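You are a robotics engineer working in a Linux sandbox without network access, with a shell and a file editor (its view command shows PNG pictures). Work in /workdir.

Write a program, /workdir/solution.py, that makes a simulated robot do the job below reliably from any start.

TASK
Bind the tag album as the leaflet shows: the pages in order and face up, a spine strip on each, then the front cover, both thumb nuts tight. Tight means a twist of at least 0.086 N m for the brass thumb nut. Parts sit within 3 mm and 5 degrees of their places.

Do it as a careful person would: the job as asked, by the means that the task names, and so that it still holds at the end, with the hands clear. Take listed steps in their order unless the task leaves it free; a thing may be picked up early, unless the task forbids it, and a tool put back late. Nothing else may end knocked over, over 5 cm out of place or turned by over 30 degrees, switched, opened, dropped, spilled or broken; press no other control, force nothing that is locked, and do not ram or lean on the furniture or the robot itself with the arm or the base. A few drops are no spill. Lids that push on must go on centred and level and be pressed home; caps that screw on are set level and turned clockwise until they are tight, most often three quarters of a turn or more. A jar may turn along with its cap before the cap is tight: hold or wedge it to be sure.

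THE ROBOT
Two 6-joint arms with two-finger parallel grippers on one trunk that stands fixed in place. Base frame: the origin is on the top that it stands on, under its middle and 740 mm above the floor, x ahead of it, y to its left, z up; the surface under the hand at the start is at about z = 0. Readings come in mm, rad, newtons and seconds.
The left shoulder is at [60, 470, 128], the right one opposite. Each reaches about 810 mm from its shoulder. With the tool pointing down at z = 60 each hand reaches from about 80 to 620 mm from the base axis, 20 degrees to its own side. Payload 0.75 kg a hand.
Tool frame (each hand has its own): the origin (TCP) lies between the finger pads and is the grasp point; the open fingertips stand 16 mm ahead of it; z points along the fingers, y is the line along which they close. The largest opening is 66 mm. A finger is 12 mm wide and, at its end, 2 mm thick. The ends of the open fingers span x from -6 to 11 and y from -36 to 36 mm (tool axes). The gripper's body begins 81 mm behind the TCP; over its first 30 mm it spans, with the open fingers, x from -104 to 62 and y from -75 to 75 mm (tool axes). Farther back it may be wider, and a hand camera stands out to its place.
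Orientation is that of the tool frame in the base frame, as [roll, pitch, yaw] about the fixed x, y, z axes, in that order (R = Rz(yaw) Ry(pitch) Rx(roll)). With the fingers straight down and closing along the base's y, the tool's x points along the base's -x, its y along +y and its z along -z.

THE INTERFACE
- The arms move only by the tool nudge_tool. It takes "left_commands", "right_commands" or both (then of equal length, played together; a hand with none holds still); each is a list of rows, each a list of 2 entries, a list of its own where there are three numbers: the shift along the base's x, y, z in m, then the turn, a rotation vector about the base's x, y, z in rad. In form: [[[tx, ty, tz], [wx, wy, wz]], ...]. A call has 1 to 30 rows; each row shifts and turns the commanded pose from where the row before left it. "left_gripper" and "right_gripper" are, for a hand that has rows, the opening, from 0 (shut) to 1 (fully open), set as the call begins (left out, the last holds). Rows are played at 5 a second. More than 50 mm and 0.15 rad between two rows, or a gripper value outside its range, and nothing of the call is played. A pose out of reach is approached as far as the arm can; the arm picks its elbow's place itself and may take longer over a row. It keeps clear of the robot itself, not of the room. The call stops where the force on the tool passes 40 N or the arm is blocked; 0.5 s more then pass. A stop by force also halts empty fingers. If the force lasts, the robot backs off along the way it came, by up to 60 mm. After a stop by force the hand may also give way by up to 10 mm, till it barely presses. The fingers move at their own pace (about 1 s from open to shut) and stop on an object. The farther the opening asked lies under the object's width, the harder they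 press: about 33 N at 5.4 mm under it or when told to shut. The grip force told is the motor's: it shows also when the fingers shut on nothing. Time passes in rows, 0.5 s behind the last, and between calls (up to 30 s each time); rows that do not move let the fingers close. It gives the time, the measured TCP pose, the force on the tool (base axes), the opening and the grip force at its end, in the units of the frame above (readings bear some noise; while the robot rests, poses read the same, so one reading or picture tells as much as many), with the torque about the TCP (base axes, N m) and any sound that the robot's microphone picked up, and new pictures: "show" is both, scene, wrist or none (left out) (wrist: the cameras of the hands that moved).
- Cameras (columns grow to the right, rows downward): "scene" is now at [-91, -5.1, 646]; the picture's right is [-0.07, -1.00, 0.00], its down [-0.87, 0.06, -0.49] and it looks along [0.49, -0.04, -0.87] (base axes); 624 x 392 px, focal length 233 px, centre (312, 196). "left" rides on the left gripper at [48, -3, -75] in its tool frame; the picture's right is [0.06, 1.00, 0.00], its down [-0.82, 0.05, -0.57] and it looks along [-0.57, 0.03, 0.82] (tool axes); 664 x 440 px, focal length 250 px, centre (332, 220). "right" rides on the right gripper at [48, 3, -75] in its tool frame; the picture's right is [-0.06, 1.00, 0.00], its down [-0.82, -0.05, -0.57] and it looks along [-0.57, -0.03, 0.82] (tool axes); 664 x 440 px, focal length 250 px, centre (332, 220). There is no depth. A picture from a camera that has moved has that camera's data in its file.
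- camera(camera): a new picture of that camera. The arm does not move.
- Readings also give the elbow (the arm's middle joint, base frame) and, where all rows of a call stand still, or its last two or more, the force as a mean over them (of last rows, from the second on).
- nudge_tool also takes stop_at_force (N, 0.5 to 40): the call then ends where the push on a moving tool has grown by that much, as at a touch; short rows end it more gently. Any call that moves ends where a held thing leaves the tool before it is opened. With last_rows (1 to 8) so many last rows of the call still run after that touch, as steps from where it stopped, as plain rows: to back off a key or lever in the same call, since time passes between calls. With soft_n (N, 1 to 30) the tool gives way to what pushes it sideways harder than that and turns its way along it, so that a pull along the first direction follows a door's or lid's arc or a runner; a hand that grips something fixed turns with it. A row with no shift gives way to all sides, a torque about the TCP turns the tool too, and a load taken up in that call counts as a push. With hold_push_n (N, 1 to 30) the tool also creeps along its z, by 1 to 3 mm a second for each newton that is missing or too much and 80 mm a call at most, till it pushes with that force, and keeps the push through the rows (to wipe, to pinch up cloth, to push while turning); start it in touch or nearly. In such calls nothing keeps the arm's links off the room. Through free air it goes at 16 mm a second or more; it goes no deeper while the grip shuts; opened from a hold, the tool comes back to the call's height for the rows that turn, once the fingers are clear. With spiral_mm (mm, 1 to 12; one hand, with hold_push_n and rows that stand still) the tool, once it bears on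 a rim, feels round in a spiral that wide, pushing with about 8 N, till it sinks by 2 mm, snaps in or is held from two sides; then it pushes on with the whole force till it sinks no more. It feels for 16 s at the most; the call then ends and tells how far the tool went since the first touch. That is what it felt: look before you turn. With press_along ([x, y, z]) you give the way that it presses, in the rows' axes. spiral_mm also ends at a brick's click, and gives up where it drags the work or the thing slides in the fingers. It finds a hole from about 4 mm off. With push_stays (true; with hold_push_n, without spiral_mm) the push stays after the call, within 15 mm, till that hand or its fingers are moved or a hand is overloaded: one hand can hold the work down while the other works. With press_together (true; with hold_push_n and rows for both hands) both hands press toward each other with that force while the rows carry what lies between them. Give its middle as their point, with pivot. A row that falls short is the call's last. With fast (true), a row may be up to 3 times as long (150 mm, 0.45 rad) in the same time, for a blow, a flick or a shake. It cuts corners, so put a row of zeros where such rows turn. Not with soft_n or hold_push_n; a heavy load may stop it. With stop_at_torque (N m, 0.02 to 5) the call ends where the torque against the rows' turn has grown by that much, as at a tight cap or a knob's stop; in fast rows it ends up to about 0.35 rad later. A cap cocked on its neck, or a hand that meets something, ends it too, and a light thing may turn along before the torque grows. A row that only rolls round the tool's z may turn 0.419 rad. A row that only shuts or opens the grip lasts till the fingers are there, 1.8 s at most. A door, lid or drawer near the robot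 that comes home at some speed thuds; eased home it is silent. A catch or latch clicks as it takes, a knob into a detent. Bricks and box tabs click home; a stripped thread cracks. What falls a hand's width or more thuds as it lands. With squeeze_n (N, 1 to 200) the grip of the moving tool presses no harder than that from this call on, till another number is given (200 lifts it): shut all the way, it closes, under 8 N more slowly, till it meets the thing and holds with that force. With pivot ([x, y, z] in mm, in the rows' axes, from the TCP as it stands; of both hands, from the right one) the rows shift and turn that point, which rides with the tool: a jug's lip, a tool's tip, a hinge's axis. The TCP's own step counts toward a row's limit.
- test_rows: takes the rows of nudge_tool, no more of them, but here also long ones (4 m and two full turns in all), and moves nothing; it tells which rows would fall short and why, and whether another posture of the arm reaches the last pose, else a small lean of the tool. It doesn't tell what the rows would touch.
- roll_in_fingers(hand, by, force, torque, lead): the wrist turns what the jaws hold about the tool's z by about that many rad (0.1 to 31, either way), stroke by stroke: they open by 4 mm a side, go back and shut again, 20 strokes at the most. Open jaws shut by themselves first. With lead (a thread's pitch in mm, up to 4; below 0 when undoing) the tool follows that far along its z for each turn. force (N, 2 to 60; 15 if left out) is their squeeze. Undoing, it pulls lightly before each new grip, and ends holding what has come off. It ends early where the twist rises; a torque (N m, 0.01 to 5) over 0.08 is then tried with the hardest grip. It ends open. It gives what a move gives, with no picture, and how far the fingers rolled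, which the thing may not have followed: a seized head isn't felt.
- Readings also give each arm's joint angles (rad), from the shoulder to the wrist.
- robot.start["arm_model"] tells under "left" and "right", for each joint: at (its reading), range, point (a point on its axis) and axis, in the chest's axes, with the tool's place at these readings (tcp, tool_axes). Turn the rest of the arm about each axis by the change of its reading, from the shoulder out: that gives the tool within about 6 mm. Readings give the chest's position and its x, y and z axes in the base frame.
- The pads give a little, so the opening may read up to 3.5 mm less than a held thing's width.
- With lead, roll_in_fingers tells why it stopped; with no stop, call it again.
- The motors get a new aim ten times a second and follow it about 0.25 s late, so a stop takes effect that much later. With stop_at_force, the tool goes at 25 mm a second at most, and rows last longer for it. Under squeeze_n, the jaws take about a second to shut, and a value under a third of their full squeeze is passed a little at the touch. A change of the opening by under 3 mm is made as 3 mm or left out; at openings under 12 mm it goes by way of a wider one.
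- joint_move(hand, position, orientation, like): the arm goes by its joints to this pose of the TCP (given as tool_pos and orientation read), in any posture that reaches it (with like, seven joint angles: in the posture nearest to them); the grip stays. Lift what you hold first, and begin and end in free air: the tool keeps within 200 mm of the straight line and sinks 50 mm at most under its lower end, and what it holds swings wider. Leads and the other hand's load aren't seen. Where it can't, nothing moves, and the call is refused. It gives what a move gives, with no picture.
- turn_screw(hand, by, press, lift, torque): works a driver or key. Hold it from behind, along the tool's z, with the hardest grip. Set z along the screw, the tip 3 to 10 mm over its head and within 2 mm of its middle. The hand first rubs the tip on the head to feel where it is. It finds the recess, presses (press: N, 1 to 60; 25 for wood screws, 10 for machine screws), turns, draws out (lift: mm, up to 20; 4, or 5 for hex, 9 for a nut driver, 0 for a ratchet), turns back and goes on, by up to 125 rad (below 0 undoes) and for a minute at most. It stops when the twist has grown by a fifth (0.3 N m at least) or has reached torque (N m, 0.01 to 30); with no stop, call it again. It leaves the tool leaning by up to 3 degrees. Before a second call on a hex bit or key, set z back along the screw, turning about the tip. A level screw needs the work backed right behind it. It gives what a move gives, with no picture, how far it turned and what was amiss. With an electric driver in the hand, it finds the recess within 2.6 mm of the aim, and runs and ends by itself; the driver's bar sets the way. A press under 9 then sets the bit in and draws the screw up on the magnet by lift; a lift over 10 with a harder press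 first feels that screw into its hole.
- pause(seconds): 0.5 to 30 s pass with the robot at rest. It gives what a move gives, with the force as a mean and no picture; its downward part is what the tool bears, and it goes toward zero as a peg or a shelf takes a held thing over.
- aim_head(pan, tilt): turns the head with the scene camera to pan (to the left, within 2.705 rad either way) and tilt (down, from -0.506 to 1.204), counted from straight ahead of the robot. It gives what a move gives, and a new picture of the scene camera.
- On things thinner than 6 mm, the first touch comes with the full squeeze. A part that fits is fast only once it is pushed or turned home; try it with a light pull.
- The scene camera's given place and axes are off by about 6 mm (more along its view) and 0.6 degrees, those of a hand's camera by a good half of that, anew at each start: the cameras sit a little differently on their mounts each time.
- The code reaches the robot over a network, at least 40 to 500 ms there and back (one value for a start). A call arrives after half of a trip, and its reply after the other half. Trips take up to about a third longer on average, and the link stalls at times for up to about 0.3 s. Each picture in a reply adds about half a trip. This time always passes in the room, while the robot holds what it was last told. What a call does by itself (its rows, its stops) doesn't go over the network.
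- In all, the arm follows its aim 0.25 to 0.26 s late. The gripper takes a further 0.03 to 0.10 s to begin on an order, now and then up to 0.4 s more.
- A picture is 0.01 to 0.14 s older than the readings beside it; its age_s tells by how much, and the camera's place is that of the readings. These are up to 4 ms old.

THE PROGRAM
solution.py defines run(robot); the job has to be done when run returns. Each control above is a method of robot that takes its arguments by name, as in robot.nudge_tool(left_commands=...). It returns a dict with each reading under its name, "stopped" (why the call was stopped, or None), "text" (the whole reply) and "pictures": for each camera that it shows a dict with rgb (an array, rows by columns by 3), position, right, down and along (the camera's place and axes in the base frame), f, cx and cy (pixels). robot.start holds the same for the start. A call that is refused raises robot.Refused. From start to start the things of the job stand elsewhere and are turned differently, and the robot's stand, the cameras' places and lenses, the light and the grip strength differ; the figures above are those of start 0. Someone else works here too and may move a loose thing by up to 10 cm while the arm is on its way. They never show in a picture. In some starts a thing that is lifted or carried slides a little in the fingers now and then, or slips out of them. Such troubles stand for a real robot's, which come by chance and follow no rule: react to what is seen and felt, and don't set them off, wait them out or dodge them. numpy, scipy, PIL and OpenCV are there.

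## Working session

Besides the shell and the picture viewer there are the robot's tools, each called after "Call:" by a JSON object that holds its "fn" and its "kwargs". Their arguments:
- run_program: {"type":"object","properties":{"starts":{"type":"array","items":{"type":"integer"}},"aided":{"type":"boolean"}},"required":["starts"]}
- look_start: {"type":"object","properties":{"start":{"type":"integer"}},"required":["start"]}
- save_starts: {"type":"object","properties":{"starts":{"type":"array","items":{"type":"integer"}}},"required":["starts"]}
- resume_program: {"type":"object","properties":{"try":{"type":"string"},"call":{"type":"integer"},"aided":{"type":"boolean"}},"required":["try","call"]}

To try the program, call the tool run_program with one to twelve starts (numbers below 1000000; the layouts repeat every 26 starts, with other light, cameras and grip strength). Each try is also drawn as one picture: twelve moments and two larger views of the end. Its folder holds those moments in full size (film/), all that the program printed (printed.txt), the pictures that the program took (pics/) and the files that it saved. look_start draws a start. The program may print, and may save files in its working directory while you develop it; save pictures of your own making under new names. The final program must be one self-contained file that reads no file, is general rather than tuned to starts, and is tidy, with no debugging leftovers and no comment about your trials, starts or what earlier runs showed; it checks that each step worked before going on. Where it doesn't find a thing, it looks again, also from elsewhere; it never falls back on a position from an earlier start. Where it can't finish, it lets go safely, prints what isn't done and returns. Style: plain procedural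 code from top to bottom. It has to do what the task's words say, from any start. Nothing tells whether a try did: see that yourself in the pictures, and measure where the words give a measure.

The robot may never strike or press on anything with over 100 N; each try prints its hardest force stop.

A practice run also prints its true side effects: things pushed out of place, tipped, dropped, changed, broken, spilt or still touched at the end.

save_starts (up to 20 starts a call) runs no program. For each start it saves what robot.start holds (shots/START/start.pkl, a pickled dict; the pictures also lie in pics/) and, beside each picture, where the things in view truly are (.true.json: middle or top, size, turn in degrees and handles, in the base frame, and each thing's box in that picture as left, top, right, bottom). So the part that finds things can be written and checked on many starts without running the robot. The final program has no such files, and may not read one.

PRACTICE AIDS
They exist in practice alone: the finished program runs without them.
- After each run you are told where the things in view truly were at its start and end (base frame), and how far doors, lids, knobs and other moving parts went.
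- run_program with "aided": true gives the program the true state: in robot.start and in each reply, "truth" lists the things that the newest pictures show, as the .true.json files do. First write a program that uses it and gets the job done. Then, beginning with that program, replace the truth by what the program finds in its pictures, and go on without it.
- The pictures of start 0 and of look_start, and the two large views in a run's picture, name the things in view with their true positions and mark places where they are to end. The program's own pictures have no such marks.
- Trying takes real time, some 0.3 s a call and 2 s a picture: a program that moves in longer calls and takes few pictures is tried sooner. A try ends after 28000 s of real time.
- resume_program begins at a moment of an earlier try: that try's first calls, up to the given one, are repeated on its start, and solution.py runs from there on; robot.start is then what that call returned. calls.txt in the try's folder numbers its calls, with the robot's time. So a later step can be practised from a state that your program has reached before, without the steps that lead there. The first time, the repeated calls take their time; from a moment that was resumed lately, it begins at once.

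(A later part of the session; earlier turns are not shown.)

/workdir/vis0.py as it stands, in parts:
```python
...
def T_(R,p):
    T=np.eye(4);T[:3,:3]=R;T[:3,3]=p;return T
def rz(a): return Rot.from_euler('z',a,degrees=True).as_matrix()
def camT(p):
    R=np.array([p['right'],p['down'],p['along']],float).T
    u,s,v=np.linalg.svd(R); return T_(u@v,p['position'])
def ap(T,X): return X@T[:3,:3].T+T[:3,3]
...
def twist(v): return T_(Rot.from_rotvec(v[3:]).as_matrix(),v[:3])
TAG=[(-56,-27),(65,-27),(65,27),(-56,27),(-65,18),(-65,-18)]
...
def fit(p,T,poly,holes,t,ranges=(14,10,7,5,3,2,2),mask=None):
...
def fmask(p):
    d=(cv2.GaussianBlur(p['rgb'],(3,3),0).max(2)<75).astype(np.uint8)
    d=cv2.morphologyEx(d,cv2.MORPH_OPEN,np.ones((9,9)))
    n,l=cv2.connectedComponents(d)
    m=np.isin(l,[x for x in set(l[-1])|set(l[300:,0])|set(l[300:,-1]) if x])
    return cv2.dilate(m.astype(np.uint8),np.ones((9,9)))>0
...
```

View /workdir/pics/m.png

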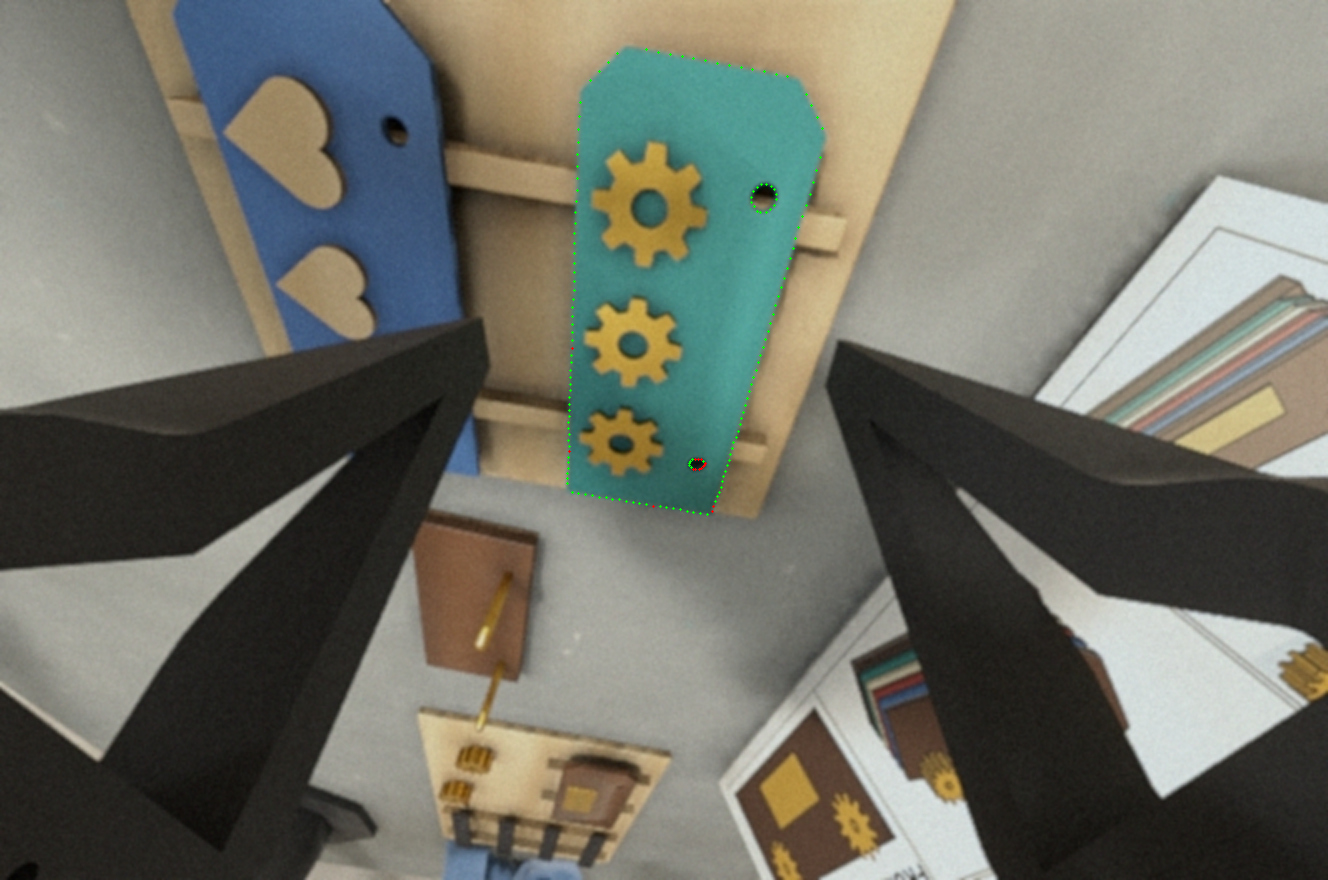

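```bash
cd /workdir; cat > solution.py <<'E'
import numpy as np, pickle
from scipy.spatial.transform import Rotation as Rot
def pose(r,h):
    return np.array(r[h+'_tool_pos'],float), Rot.from_euler('xyz',r[h+'_orientation']).as_matrix()
def down(yaw=0,pitch=0,roll=0):
    return Rot.from_euler('z',yaw,degrees=True).as_matrix()@Rot.from_euler('yx',[pitch,roll],degrees=True).as_matrix()@np.diag([-1.,1,-1])
def run(robot):
    C={h:(pose(robot.start,h)[0],down()) for h in ('left','right')}
    LOG=[]
    def go(h,p,R,show='wrist',hold=4,tag='',**k):
        p0,R0=C[h]; p=np.array(p,float)
        d=p-p0; w=Rot.from_matrix(R@R0.T).as_rotvec()
        n=int(max(1,np.ceil(np.linalg.norm(d)/30),np.ceil(np.linalg.norm(w)/0.12)))
        rows=[[list(d/n/1000),list(w/n)]]*n+[[[0,0,0],[0,0,0]]]*hold
        if show!='none': k['show']=show
        r=robot.nudge_tool(**{h+'_commands':rows},**k)
        C[h]=(p,R)
        p1,R1=pose(r,h)
        LOG.append(dict(h=h,cmd=(p,R),r=r,tag=tag))
        print(tag,p.round(1),'->',p1,'err',(p1-p).round(1),np.degrees(Rot.from_matrix(R1@R.T).as_rotvec()).round(2),r[h+'_ft_force'],r[h+'_moment'],r[h+'_joint angles'],r['stopped'],r['time_s'])
        return r
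    h='left'
    go(h,[300,300,150],down(),show='none')
    for c,tag in (((302,300),'cream'),((388,300),'red'),((388,140),'teal'),((302,140),'blue')):
        c=np.array([*c,0.])
        for yaw in ((-180,-135,-90,-45,0,45,90) if tag in('cream','teal') else (90,0,-90,-180)):
            off=Rot.from_euler('z',yaw,degrees=True).apply([15,0,0])
            go(h,c+off+[0,0,85],down(yaw),tag=tag)
        if tag in('red','blue'):
            go(h,c+[0,-20,100],down(-90),tag=tag,show='none')
            for pr in ((12,0),(-12,0),(0,12),(0,-12)):
                go(h,c+[0,-20,85],down(-90,*pr),tag=tag)
            go(h,c+[0,-20,140],down(-90),tag=tag)
            go(h,c+[0,0,50],down(-90),tag=tag)
            go(h,c+[0,0,90],down(-90),tag=tag,show='none')
    go(h,[200,100,100],down(-90),show='none')
    go(h,[200,60,100],down(-90),tag='f',show='both')
    for g in (54,25,16,0): go(h,[200,60,100],down(-90),tag='f%d'%g,left_gripper=g/66,hold=8)
    go(h,[200,60,100],down(-90,-45),tag='f',show='both')
    go(h,[200,250,150],down(-90),show='none')
    h='right'
    go(h,[200,-60,150],down(90),show='none')
    go(h,[200,-60,100],down(90),tag='f',show='both')
    for g in (54,25,16,0): go(h,[200,-60,100],down(90),tag='f%d'%g,right_gripper=g/66,hold=8)
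    go(h,[200,-60,100],down(0),tag='f',show='both')
    pickle.dump(LOG,open('log.pkl','wb'))
E
```

```text
(no output)
```

Call:
{"fn": "run_program", "kwargs": {"starts": [5]}}

```text
start 5: the program crashed; ended at 4 s after 2 calls; force stops 0; side effects: none; picture: runs/006_start5/film.png
truly, at the start (base frame, mm): album back with two posts middle [313.0, -32.0, 23.0], turned -95.0 degrees; black spine strip middle [271.0, -410.0, 16.0], turned -94.0 degrees; teal tag page middle [388.0, 140.0, 17.0], turned -90.0 degrees; black spine strip middle [313.0, -413.0, 16.0], turned -94.0 degrees; cream tag page middle [302.0, 300.0, 17.0], turned -90.0 degrees; black spine strip middle [355.0, -416.0, 16.0], turned -94.0 degrees; red tag page middle [388.0, 300.0, 17.0], turned -90.0 degrees; black spine strip middle [397.0, -419.0, 16.0], turned -94.0 degrees; blue tag page middle [302.0, 140.0, 17.0], turned -90.0 degrees; album front cover middle [388.0, -258.0, 16.0], turned -94.0 degrees; brass thumb nut middle [300.0, -220.0, 13.0], turned -94.0 degrees; brass thumb nut middle [277.0, -301.0, 13.0], turned -53.0 degrees; album parts board middle [340.0, -335.0, 7.0], turned -94.0 degrees; tag page board middle [345.0, 220.0, 7.0], turned -90.0 degrees; tag album leaflet middle [590.0, -15.0, 133.0], turned -94.0 degrees; napkin middle [300.0, -603.0, 20.0], its own corners [[291.0, -515.0, 1.0], [277.0, -585.0, 6.0], [290.0, -707.0, 1.0], [381.0, -544.0, 1.0]], 24% lying open
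truly, at the end (base frame, mm): album back with two posts middle [313.0, -32.0, 23.0], turned -95.0 degrees; black spine strip middle [271.0, -410.0, 16.0], turned -94.0 degrees; teal tag page middle [388.0, 140.0, 17.0], turned -90.0 degrees; black spine strip middle [313.0, -413.0, 16.0], turned -94.0 degrees; cream tag page middle [302.0, 300.0, 17.0], turned -90.0 degrees; black spine strip middle [355.0, -416.0, 16.0], turned -94.0 degrees; red tag page middle [388.0, 300.0, 17.0], turned -90.0 degrees; black spine strip middle [397.0, -419.0, 16.0], turned -94.0 degrees; blue tag page middle [302.0, 140.0, 17.0], turned -90.0 degrees; album front cover middle [388.0, -258.0, 16.0], turned -94.0 degrees; brass thumb nut middle [300.0, -220.0, 13.0], turned -94.0 degrees; brass thumb nut middle [277.0, -301.0, 13.0], turned -53.0 degrees; tag page board middle [345.0, 220.0, 7.0], turned -90.0 degrees; rumpled yellow t-shirt middle [290.0, 524.0, 28.0], its own corners (two of the hem, then the upper outer ends) [[227.0, 542.0, 2.0], [256.0, 455.0, 2.0], [286.0, 428.0, 1.0], [246.0, 606.0, 1.0]], the middle of its top edge [389.0, 503.0, 2.0], 20% lying open; album parts board middle [340.0, -335.0, 7.0], turned -94.0 degrees; tag album leaflet middle [590.0, -15.0, 133.0], turned -94.0 degrees
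 [300. 300. 150.] -> [299.9 299.3 155.4] err [-0.1 -0.7  5.4] [ 0.61  1.03 -0.38] [3.6, -3.1, 0.6] [0.05, 0.03, 0.07] [0.618, -0.168, 0.0, 2.004, 0.002, 1.326, 0.609] None 3.4
Traceback (most recent call last):
  File "solution.py", line 28, in run
    go(h,c+off+[0,0,85],down(yaw),tag=tag)
    ~~^^^^^^^^^^^^^^^^^^^^^^^^^^^^^^^^^^^^
  File "solution.py", line 16, in go
    r=robot.nudge_tool(**{h+'_commands':rows},**k)
Refused: the rows must be a list of 1 to 30 entries
```

```bash
cd /workdir; python3 - <<'E'
s=open('solution.py').read()
s=s.replace("np.linalg.norm(w)/0.12","np.linalg.norm(w)/0.14").replace("go(h,[300,300,150],down(),show='none')","go(h,[300,300,150],down(-90),show='none')").replace("tag in('cream','teal')","tag in('cream','teal')")
s=s.replace("(-180,-135,-90,-45,0,45,90)","(-170,-135,-90,-45,0,45,90)").replace("(90,0,-90,-180)","(90,0,-90,-170)")
open('solution.py','w').write(s)
E
```

```text
(no output)
```

Call:
{"fn": "run_program", "kwargs": {"starts": [5], "aided": true}}

```text
start 5: the program ran to its end; ended at 154 s after 54 calls; force stops 0; side effects: none; picture: runs/007_start5/film.png
truly, at the start (base frame, mm): album back with two posts middle [313.0, -32.0, 23.0], turned -95.0 degrees; black spine strip middle [271.0, -410.0, 16.0], turned -94.0 degrees; teal tag page middle [388.0, 140.0, 17.0], turned -90.0 degrees; black spine strip middle [313.0, -413.0, 16.0], turned -94.0 degrees; cream tag page middle [302.0, 300.0, 17.0], turned -90.0 degrees; black spine strip middle [355.0, -416.0, 16.0], turned -94.0 degrees; red tag page middle [388.0, 300.0, 17.0], turned -90.0 degrees; black spine strip middle [397.0, -419.0, 16.0], turned -94.0 degrees; blue tag page middle [302.0, 140.0, 17.0], turned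 -90.0 degrees; album front cover middle [388.0, -258.0, 16.0], turned -94.0 degrees; brass thumb nut middle [300.0, -220.0, 13.0], turned -94.0 degrees; brass thumb nut middle [277.0, -301.0, 13.0], turned -53.0 degrees; album parts board middle [340.0, -335.0, 7.0], turned -94.0 degrees; tag page board middle [345.0, 220.0, 7.0], turned -90.0 degrees; tag album leaflet middle [590.0, -15.0, 133.0], turned -94.0 degrees; napkin middle [300.0, -603.0, 20.0], its own corners [[291.0, -515.0, 1.0], [277.0, -585.0, 6.0], [290.0, -707.0, 1.0], [381.0, -544.0, 1.0]], 24% lying open
truly, at the end (base frame, mm): album back with two posts middle [313.0, -32.0, 23.0], turned -95.0 degrees; black spine strip middle [271.0, -410.0, 16.0], turned -94.0 degrees; teal tag page middle [388.0, 140.0, 17.0], turned -90.0 degrees; black spine strip middle [313.0, -413.0, 16.0], turned -94.0 degrees; cream tag page middle [302.0, 300.0, 17.0], turned -90.0 degrees; black spine strip middle [355.0, -416.0, 16.0], turned -94.0 degrees; red tag page middle [388.0, 300.0, 17.0], turned -90.0 degrees; black spine strip middle [397.0, -419.0, 16.0], turned -94.0 degrees; blue tag page middle [302.0, 140.0, 17.0], turned -90.0 degrees; album front cover middle [388.0, -258.0, 16.0], turned -94.0 degrees; brass thumb nut middle [300.0, -220.0, 13.0], turned -94.0 degrees; brass thumb nut middle [277.0, -301.0, 13.0], turned -53.0 degrees; tag page board middle [345.0, 220.0, 7.0], turned -90.0 degrees; album parts board middle [340.0, -335.0, 7.0], turned -94.0 degrees; rumpled yellow t-shirt middle [290.0, 524.0, 28.0], its own corners (two of the hem, then the upper outer ends) [[227.0, 542.0, 2.0], [256.0, 455.0, 2.0], [286.0, 428.0, 1.0], [246.0, 606.0, 1.0]], the middle of its top edge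 [389.0, 503.0, 2.0], 20% lying open; tag album leaflet middle [590.0, -15.0, 133.0], turned -94.0 degrees
9.2  67.8 105. ] err [-0.8  7.8  5. ] [ 1.09  0.66 -0.38] [-1.7, 4.8, 0.4] [-0.05, 0.03, -0.08] [1.236, 0.298, 0.0, 1.588, 0.005, 1.279, -0.344] None 114.5
f54 [200.  60. 100.] -> [199.4  67.7 104.8] err [-0.6  7.7  4.8] [ 1.2   0.6  -0.27] [-0.3, 4.7, -0.8] [-0.06, 0.0, -0.08] [1.237, 0.298, 0.0, 1.587, 0.002, 1.281, -0.342] None 117.4
f25 [200.  60. 100.] -> [199.5  66.  104.6] err [-0.5  6.   4.6] [ 0.92  0.38 -0.27] [0.5, 1.1, 0.8] [0.03, 0.07, -0.09] [1.237, 0.298, 0.0, 1.587, 0.002, 1.274, -0.34] None 120.5
f16 [200.  60. 100.] -> [199.8  66.  104.6] err [-0.2  6.   4.6] [ 0.92  0.32 -0.33] [-0.5, 2.9, -1.2] [-0.05, 0.01, -0.07] [1.237, 0.3, 0.0, 1.587, 0.0, 1.274, -0.339] None 123.1
f0 [200.  60. 100.] -> [199.1  66.1 104.6] err [-0.9  6.1  4.6] [ 0.97  0.49 -0.21] [-0.8, 2.9, 0.7] [-0.03, -0.03, -0.02] [1.237, 0.3, 0.0, 1.585, 0.002, 1.276, -0.339] None 125.9
f [200.  60. 100.] -> [196.1  62.9 101.2] err [-3.9  2.9  1.2] [ 1.51  0.55 -0.93] [2.5, -4.5, -2.0] [0.04, 0.08, -0.03] [1.093, 0.016, 0.0, 2.201, 0.997, 0.408, -1.326] None 128.8
 [200. 250. 150.] -> [195.2 253.3 153.5] err [-4.8  3.3  3.5] [ 1.27  1.4  -1.06] [0.3, 0.0, -3.1] [-0.06, 0.01, -0.07] [1.007, -0.286, 0.0, 2.126, 0.007, 1.335, -0.585] None 131.9
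 [200. -60. 150.] -> [199.6 -66.2 147.7] err [-0.4 -6.2 -2.3] [-1.37  0.61 -0.42] [-1.5, -5.5, -1.3] [-0.05, 0.0, -0.06] [1.237, 0.271, 0.0, 1.48, 0.002, 1.419, -0.328] None 135.9
f [200. -60. 100.] -> [201.3 -61.5 103. ] err [ 1.3 -1.5  3. ] [-0.52  0.21 -0.18] [0.3, 0.7, 2.3] [-0.02, 0.07, -0.05] [1.237, 0.312, 0.0, 1.573, 0.0, 1.267, -0.33] None 137.8
f54 [200. -60. 100.] -> [200.8 -61.9 102.1] err [ 0.8 -1.9  2.1] [-0.57  0.26 -0.01] [0.3, 0.1, 1.4] [0.01, -0.08, -0.06] [1.237, 0.312, 0.0, 1.574, 0.002, 1.267, -0.333] None 140.7
f25 [200. -60. 100.] -> [201.  -62.3 101.5] err [ 1.  -2.3  1.5] [-0.69  0.21 -0.01] [0.0, 1.3, 2.9] [-0.03, 0.08, -0.05] [1.237, 0.312, 0.0, 1.576, 0.0, 1.265, -0.333] None 143.8
f16 [200. -60. 100.] -> [199.9 -63.2 100.1] err [-0.1 -3.2  0.1] [-1.09  0.49  0.04] [0.0, -0.8, 1.0] [-0.03, -0.03, 0.02] [1.237, 0.316, 0.0, 1.578, 0.002, 1.271, -0.333] None 146.7
f0 [200. -60. 100.] -> [200.2 -62.9  99.9] err [ 0.2 -2.9 -0.1] [-0.86  0.38  0.1 ] [0.0, 1.1, 0.7] [-0.05, 0.04, -0.08] [1.239, 0.316, 0.0, 1.578, 0.002, 1.267, -0.335] None 149.6
f [200. -60. 100.] -> [200.2 -63.3  99.4] err [ 0.2 -3.3 -0.6] [-1.01  0.34  0.38] [0.7, 0.3, 1.8] [-0.02, 0.01, 0.07] [1.239, 0.316, 0.0, 1.58, 0.0, 1.265, 1.232] None 153.6
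```

```bash
cd /workdir; cat > an2.py <<'E'
from vis0 import *
import pickle
np.set_printoptions(precision=1,suppress=True,linewidth=160)
LL=pickle.load(open('runs/007_start5/log.pkl','rb'))
PL=dict(cream=(302,300),red=(388,300),teal=(388,140),blue=(302,140))
C=np.eye(4);out=[];F=[]
for e in LL:
    if e['tag'] not in PL or 'left' not in e['r'].get('pictures',{}): continue
    W=T_(rz(-90),[*PL[e['tag']],17])
    p=e['r']['pictures']['left'];Tc=camT(p)
    best=None
    tcp=np.array(e['r']['left_tool_pos'])
    for C0 in (C,np.eye(4)):
        T,I=fit(p,np.linalg.inv(Tc@C0)@W,TAG,[(-42,17),(42,17)],3,mask=fmask(p),ranges=(25,20,14,10,7,5,3,2,2))
        sc=(abs(I['res'])<.5).sum()
        if best is None or sc>best[0]: best=(sc,T,I)
    sc,T,I=best
    true=W@np.linalg.inv(T)
    if sc>110:C=np.linalg.inv(Tc)@true
    tt=ap(true@np.linalg.inv(Tc),tcp[None])[0]
    Rt=Rot.from_euler('xyz',e['r']['left_orientation']).as_matrix()
    w=np.degrees(Rot.from_matrix(true[:3,:3]@Tc[:3,:3].T).as_rotvec())
    print(e['tag'],tcp,np.degrees(e['r']['left_joint angles'])[[0,4,6]],'d',tt-tcp,w,'tool',Rt.T@w,sc)
    if sc>110: F.append((e['r'],Tc,true))
pickle.dump(F,open('kin5.pkl','wb'))
fs=[e for e in LL if e['tag'].startswith('f')]
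sc=[e['r']['pictures']['scene']['rgb'] for e in fs if 'scene' in e['r']['pictures']]
cv2.imwrite('pics/m.png',np.vstack([np.hstack([cv2.resize(x[60:300,150:480],None,fx=2.5,fy=2.5,interpolation=cv2.INTER_CUBIC) for x in sc[i:i+2]]) for i in (0,2)])[...,::-1])
ims=[e['r']['pictures'][e['h']]['rgb'] for e in fs if e['tag'] in('f54','f16','f0')]
cv2.imwrite('pics/m2.png',np.vstack([np.hstack(ims[:3]),np.hstack(ims[3:])])[...,::-1])
E
python3 an2.py
```

```text
cream [286.8 299.3  94.9] [  37.1   -0.3 -132.9] d [-6.6 -5.9  0.1] [-3.9  1.1  5.2] tool [-3.7 -1.8 -5.2] 137
cream [287.7 293.6  92.2] [ 37.7   0.1 -98.2] d [-5.  -7.6 -0.1] [-3.7  1.4  5.2] tool [-1.7 -3.7 -5.1] 110
cream [297.4 287.4  91.5] [ 37.6  -0.1 -53.7] d [-1.4 -8.6 -0.2] [-3.1  1.9  5.1] tool [ 1.9 -3.3 -5.1] 118
cream [306.9 290.7  91.9] [ 36.    0.  -10.4] d [ 0.9 -5.6 -0. ] [-3.9  2.1  5.1] tool [ 4.3 -1.4 -5.1] 144
cream [314.2 299.1  91.7] [33.9  0.  32.4] d [ 1.3 -3.6 -0.2] [-3.7  1.8  5.2] tool [ 3.8  1.7 -5.1] 140
cream [310.8 309.6  90.3] [32.5  0.2 76.1] d [ 0.3 -1.8 -0.5] [-3.8  1.9  5.2] tool [ 1.5  4.1 -5.1] 124
cream [301.9 316.6  91.1] [ 32.5  -0.2 121.8] d [-3.3 -1.6 -0.3] [-3.8  1.3  5.2] tool [-1.3  3.9 -5.1] 120
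red [383.4 315.7  90.7] [ 25.6  -0.2 114.9] d [-1.6  0.   0.2] [-4.1  1.   5. ] tool [-1.   4.2 -5. ] 125
red [398.8 304.7  91. ] [26.   0.1 26.2] d [-7.2 24.9 -4. ] [-4.6 -6.8  4.6] tool [ 4.7 -6.8 -4.6] 81
red [387.5 289.2  87.8] [ 28.8   0.  -60.8] d [-17.2  23.7  -9.1] [ -7.8 -12.7   4.5] tool [-12.6  -8.   -4.5] 66
red [371.6 298.9  88.3] [  28.9   -0.2 -141.1] d [-3.5 -4.9  0.8] [-3.6  1.5  5. ] tool [-3.4 -2.2 -4.9] 140
red [385.2 285.2  90.9] [ 34.7 -10.1 -52.5] d [-3.1 -5.2 -3. ] [-3.8  1.1  4.8] tool [ 2.  -3.9 -4.4] 134
red [385.6 281.1  87.3] [ 24.4  12.5 -72.1] d [-30.3 -50.9 -34. ] [ 16.7 -26.4  18.3] tool [-29.4  16.5 -13.3] 57
red [387.1 284.4  87.8] [ 32.9  -7.7 -53.9] d [-0.  -4.  -0.4] [-4.3  1.7  5.1] tool [ 1.7 -3.3 -5.8] 116
red [383.6 281.8  90.5] [ 27.3   5.4 -64.9] d [ -1.4 -11.5  -5. ] [-3.   1.4  4.7] tool [ 1.4 -4.  -3.8] 80
red [389.  282.2 141.5] [ 29.6   0.2 -60.9] d [  0.3 -12.2  -7. ] [-3.1  2.4  4.2] tool [ 2.4 -3.2 -4.1] 86
red [386.7 299.1  60.1] [ 27.5   0.2 -63. ] d [ 0.5 -5.9  0.2] [-3.6  1.3  5.3] tool [ 1.3 -3.7 -5.3] 136
teal [371.2 142.8  89.3] [  46.5   -0.1 -123.3] d [-5.3 -3.9  1.3] [-3.5  2.7  4.6] tool [-3.  -3.3 -4.5] 133
teal [375.5 136.1  89.4] [ 46.6   0.1 -88.9] d [-4.  -4.9  1.2] [-3.6  2.7  4.5] tool [-0.7 -4.6 -4.4] 111
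teal [382.9 127.9  88.5] [ 46.6   0.1 -44.5] d [-1.9 -4.7  1.3] [-3.7  2.6  4.4] tool [ 2.6 -3.9 -4.3] 128
teal [394.1 132.6  88.4] [45.2  0.2 -1. ] d [ 0.1 -3.2  1. ] [-3.6  2.4  4.4] tool [ 4.3 -1.  -4.3] 148
teal [399.9 141.4  83.7] [44.   0.1 42.8] d [ 0.2 -1.2  0.8] [-3.6  2.1  4.4] tool [ 3.7  2.1 -4.3] 138
teal [395.1 152.8  81.2] [43.4  0.2 87. ] d [-21.1  -1.3 -29.4] [ -4.7 -29.7   3.5] tool [ 23.9 -18.2  -4. ] 75
teal [387.4 158.6  82.4] [ 43.6  -0.1 132.9] d [15.9 27.1 -7.4] [-3.  19.3  5.2] tool [-19.4   3.4  -4.7] 61
blue [301.9 160.1  85.8] [ 52.1  -0.1 141.4] d [  6.   22.4 -35.8] [-2.9 11.   5.2] tool [-11.    3.1  -4.9] 65
blue [313.3 145.   89.5] [52.1  0.  51.6] d [-0.5 -2.5  0.5] [-2.9  2.8  4.8] tool [ 3.   2.9 -4.7] 131
blue [300.6 132.5  89.9] [ 54.4   0.2 -35.4] d [17.8 15.4 -4.1] [-2.6 18.5  5.2] tool [18.6 -2.6 -4.8] 84
blue [286.6 141.8  85.6] [  55.4    0.  -114.8] d [-14.6 -32.3 -22. ] [ 18.7 -10.5  -2.7] tool [16.7 13.6  2.1] 59
blue [301.  127.   90.1] [ 57.9  -6.2 -31.5] d [-1.1 13.7 21.1] [-5.4 -8.   4.5] tool [-6.9 -5.4 -6.1] 69
blue [299.  123.1  84.9] [ 52.    8.7 -42.9] d [ 6.5 20.2  3.8] [-3.3  8.1  5. ] tool [ 7.  -3.5 -6.3] 87
blue [300.5 127.8  90.2] [ 59.8 -11.7 -25.9] d [ 4.8 21.3  0.5] [-1.5  9.1  5.1] tool [ 9.1 -0.7 -5.2] 87
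blue [297.6 125.1  89.7] [ 51.2   9.2 -41.9] d [ 26.5   7.  -16.5] [-1.9 29.   5.2] tool [29.1 -3.2 -4. ] 71
blue [300.6 126.3 135.7] [ 54.8   0.4 -36. ] d [31.  20.2 -8.3] [-2.7 19.8  4.6] tool [19.9 -3.  -3.9] 82
blue [297.8 143.3  59.4] [ 53.8   0.3 -37. ] d [ 2.  17.2  1.6] [-3.   7.5  5.3] tool [ 7.5 -3.2 -5.2] 92
```

View /workdir/pics/m.png

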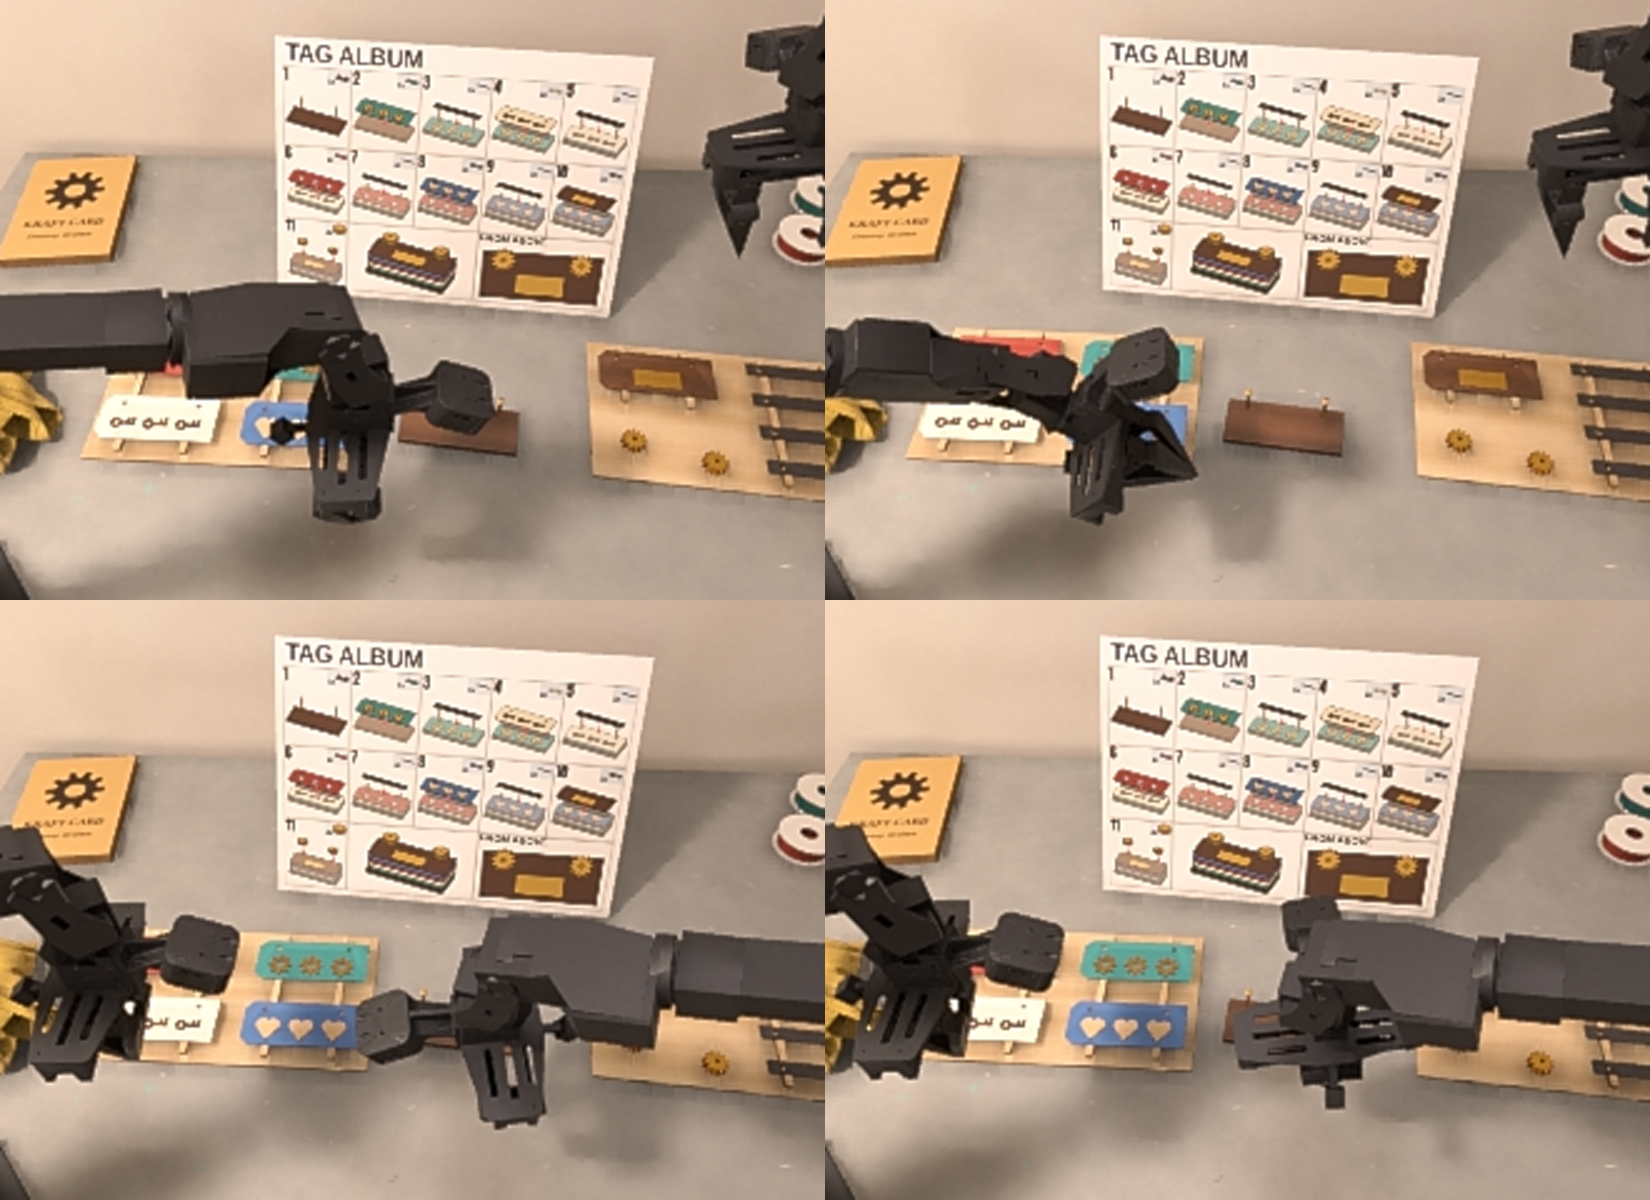

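View /workdir/pics/m2.png

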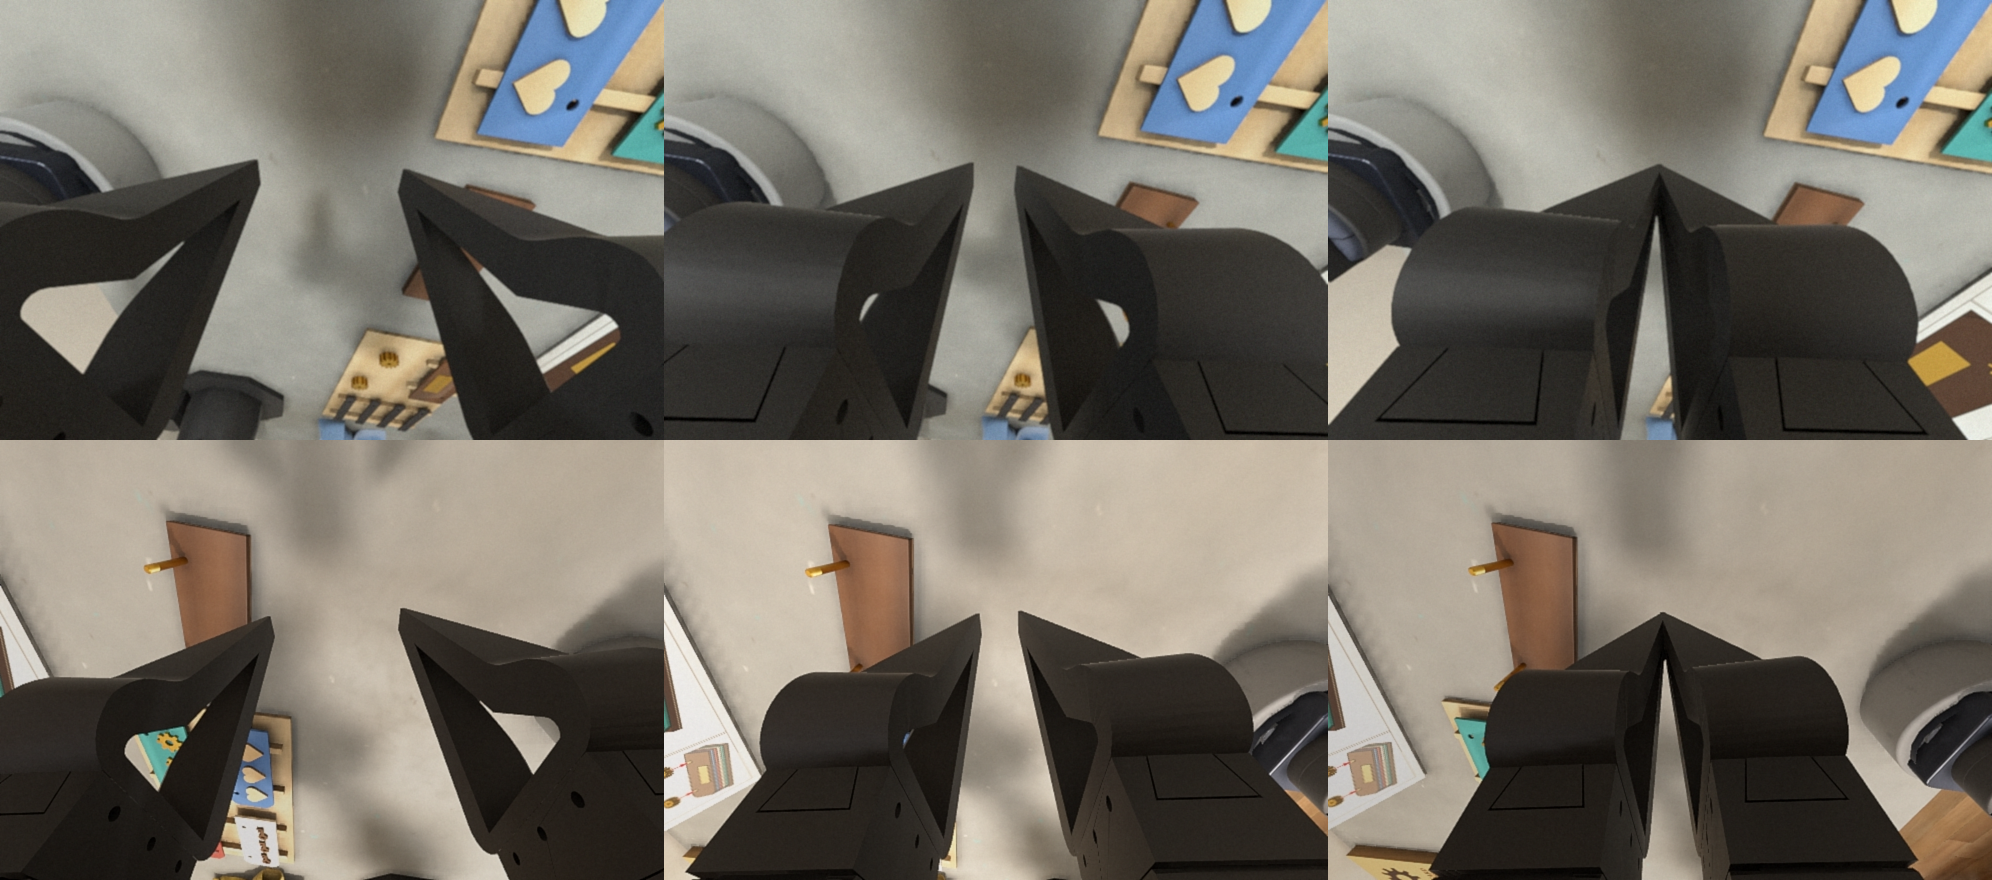

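```bash
cd /workdir; cat > an3.py <<'E'
from vis0 import *
import pickle
np.set_printoptions(precision=2,suppress=True,linewidth=160)
st=pickle.load(open('shots/5/start.pkl','rb'));M=st['arm_model']['left']
J=[0,1,3,4,5,6]
def fk(q,M=M):
    T=np.eye(4)
    for k,j in enumerate(J):
        a=np.array(M['axis'][j]);a=a/np.linalg.norm(a);p=np.array(M['point'][j])+[0,0,128]
        R=Rot.from_rotvec(a*(q[k]-M['at'][j])).as_matrix();T=T@T_(R,p-R@p)
    u,s,v=np.linalg.svd(np.array(M['tool_axes']).T)
    return T@T_(u@v,np.array(M['tcp'])+[0,0,128])
def tool(r,h='left'): return T_(Rot.from_euler('xyz',r[h+'_orientation']).as_matrix(),r[h+'_tool_pos'])
def diff(A,B): return np.r_[A[:3,3]-B[:3,3],np.degrees(Rot.from_matrix(A[:3,:3]@B[:3,:3].T).as_rotvec())]
F=pickle.load(open('kin5.pkl','rb'))
print('fk vs read',np.array([diff(fk(np.array(r['left_joint angles'])[J]),tool(r)) for r,_,_ in F]).std(0))
def model(v,r,Tc):
    q=np.array(r['left_joint angles'])[J]
    Tt=fk(q+np.radians(v[:6]))@np.linalg.inv(fk(q))@tool(r)
    return Tt@twist(v[6:12]*[1,1,1,.01745,.01745,.01745])@np.linalg.inv(tool(r))@Tc
def solve(F):
    def f(v):
        out=[]
        for r,Tc,true in F:
            X=np.linalg.inv(Tc)@tool(r)
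            out.append(diff(model(v,r,Tc)@X,true@X)*[1,1,1,2,2,2])
        return np.r_[np.concatenate(out),v[:6]/30,v[6:9]/10,v[9:12]/1]
    return least_squares(f,np.zeros(12),loss='soft_l1',f_scale=.5)
s=solve(F);print(s.x)
LL=pickle.load(open('runs/007_start5/log.pkl','rb'))
PL=dict(cream=(302,300),red=(388,300),teal=(388,140),blue=(302,140));F=[];tags=[]
for e in LL:
    if e['tag'] not in PL or 'left' not in e['r'].get('pictures',{}): continue
    W=T_(rz(-90),[*PL[e['tag']],17]);p=e['r']['pictures']['left'];Tc=camT(p)
    T,I=fit(p,np.linalg.inv(model(s.x,e['r'],Tc))@W,TAG,[(-42,17),(42,17)],3,mask=fmask(p),ranges=(4,3,2,2))
    F.append((e['r'],Tc,W@np.linalg.inv(T)));tags.append((e['tag'],(abs(I['res'])<.5).sum()))
s=solve(F);print(s.x)
R=s.fun[:-12].reshape(-1,6)/[1,1,1,2,2,2]
print('median abs',np.median(abs(R),0))
for t,x in list(zip(tags,R))[::2]: print(t,x)
E
python3 an3.py
```

```text
fk vs read [0.16 0.2  0.23 0.05 0.05 0.04]
[-1.65 -0.53  0.31  4.48 -0.46  1.46 -3.29  0.46  2.08  0.03  0.01  0.  ]
[-1.49 -0.59  0.62  4.4  -0.83  1.64 -2.93  0.76  0.95  0.1  -0.06  0.01]
median abs [1.25 0.52 0.27 0.17 0.23 0.05]
('cream', np.int64(137)) [ 0.17 -0.56 -0.45  0.35  0.65 -0.05]
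('cream', np.int64(119)) [-1.13  1.02  0.05 -0.44 -0.1   0.08]
('cream', np.int64(140)) [-1.47 -0.17 -0.2  -0.01 -0.36  0.04]
('cream', np.int64(121)) [-1.03 -0.8  -0.27  0.23  0.    0.06]
('red', np.int64(153)) [-0.82 -1.23  0.61  0.24  0.03  0.03]
('red', np.int64(140)) [-1.24 -0.8  -0.44 -0.11 -0.22  0.04]
('red', np.int64(101)) [-1.26 -1.18 -0.3   0.28 -0.37  0.17]
('red', np.int64(114)) [-0.05 -1.69  0.69  0.15  0.02  0.08]
('red', np.int64(136)) [-0.95 -0.35  0.46 -0.15 -0.19  0.04]
('teal', np.int64(111)) [ 0.98 -0.14  0.21  0.21 -0.14 -0.06]
('teal', np.int64(148)) [ 1.26 -0.47  0.27 -0.02  0.06 -0.11]
('teal', np.int64(127)) [ 1.52 -0.29  0.26  0.07  0.35 -0.06]
('blue', np.int64(115)) [ 1.06  0.46 -0.28  0.01  0.18 -0.03]
('blue', np.int64(133)) [ 1.22  0.34 -0.01  0.22  0.02  0.01]
('blue', np.int64(149)) [ 2.18  0.44  0.36 -0.1   0.39 -0.11]
('blue', np.int64(128)) [ 2.06  0.69 -0.29  0.42  0.78 -0.09]
('blue', np.int64(127)) [ 2.29 -0.84  0.01  0.37  0.53 -0.02]
```

```bash
cd /workdir; cat > an4.py <<'E'
import pickle,numpy as np,cv2
LL=pickle.load(open('runs/007_start5/log.pkl','rb'))
fs=[e for e in LL if e['tag'].startswith('f') and e['h']=='right']
out=[]
for e in fs[:4]:
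    im=e['r']['pictures']['right']['rgb'];print(e['r']['right_grip_width'],e['r']['right_finger_force'])
    g=(255*(im/255.)**.55).astype(np.uint8)
    out.append(cv2.resize(g[150:300,200:480],None,fx=3.2,fy=3.2,interpolation=cv2.INTER_CUBIC))
cv2.imwrite('pics/m.png',np.vstack([np.hstack(out[:2]),np.hstack(out[2:])])[...,::-1])
from vis0 import *
for s in (0,5,9):
  st=pickle.load(open(f'shots/{s}/start.pkl','rb'))
  for h in('left','right'):
    T=T_(Rot.from_euler('xyz',st[h+'_orientation']).as_matrix(),st[h+'_tool_pos'])
    print(s,h,(np.linalg.inv(T)@camT(st['pictures'][h]))[:3].T.round(3).tolist())
E
python3 an4.py
```

```text
66.1 0.0
53.9 0.2
24.9 0.1
15.9 0.0
0 left [[0.061, 0.998, 0.001], [-0.818, 0.05, -0.573], [-0.572, 0.034, 0.82], [48.489, -3.989, -73.928]]
0 right [[-0.061, 0.998, 0.001], [-0.818, -0.049, -0.574], [-0.573, -0.036, 0.819], [47.548, 1.573, -75.922]]
5 left [[0.061, 0.998, 0.001], [-0.817, 0.051, -0.575], [-0.574, 0.034, 0.818], [49.003, -3.118, -73.998]]
5 right [[-0.059, 0.998, 0.002], [-0.816, -0.047, -0.576], [-0.575, -0.035, 0.818], [48.757, 1.416, -75.55]]
9 left [[0.059, 0.998, 0.0], [-0.817, 0.048, -0.575], [-0.574, 0.034, 0.818], [47.256, -1.54, -73.723]]
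9 right [[-0.059, 0.998, 0.001], [-0.816, -0.048, -0.576], [-0.575, -0.035, 0.818], [49.094, 3.979, -75.946]]
```

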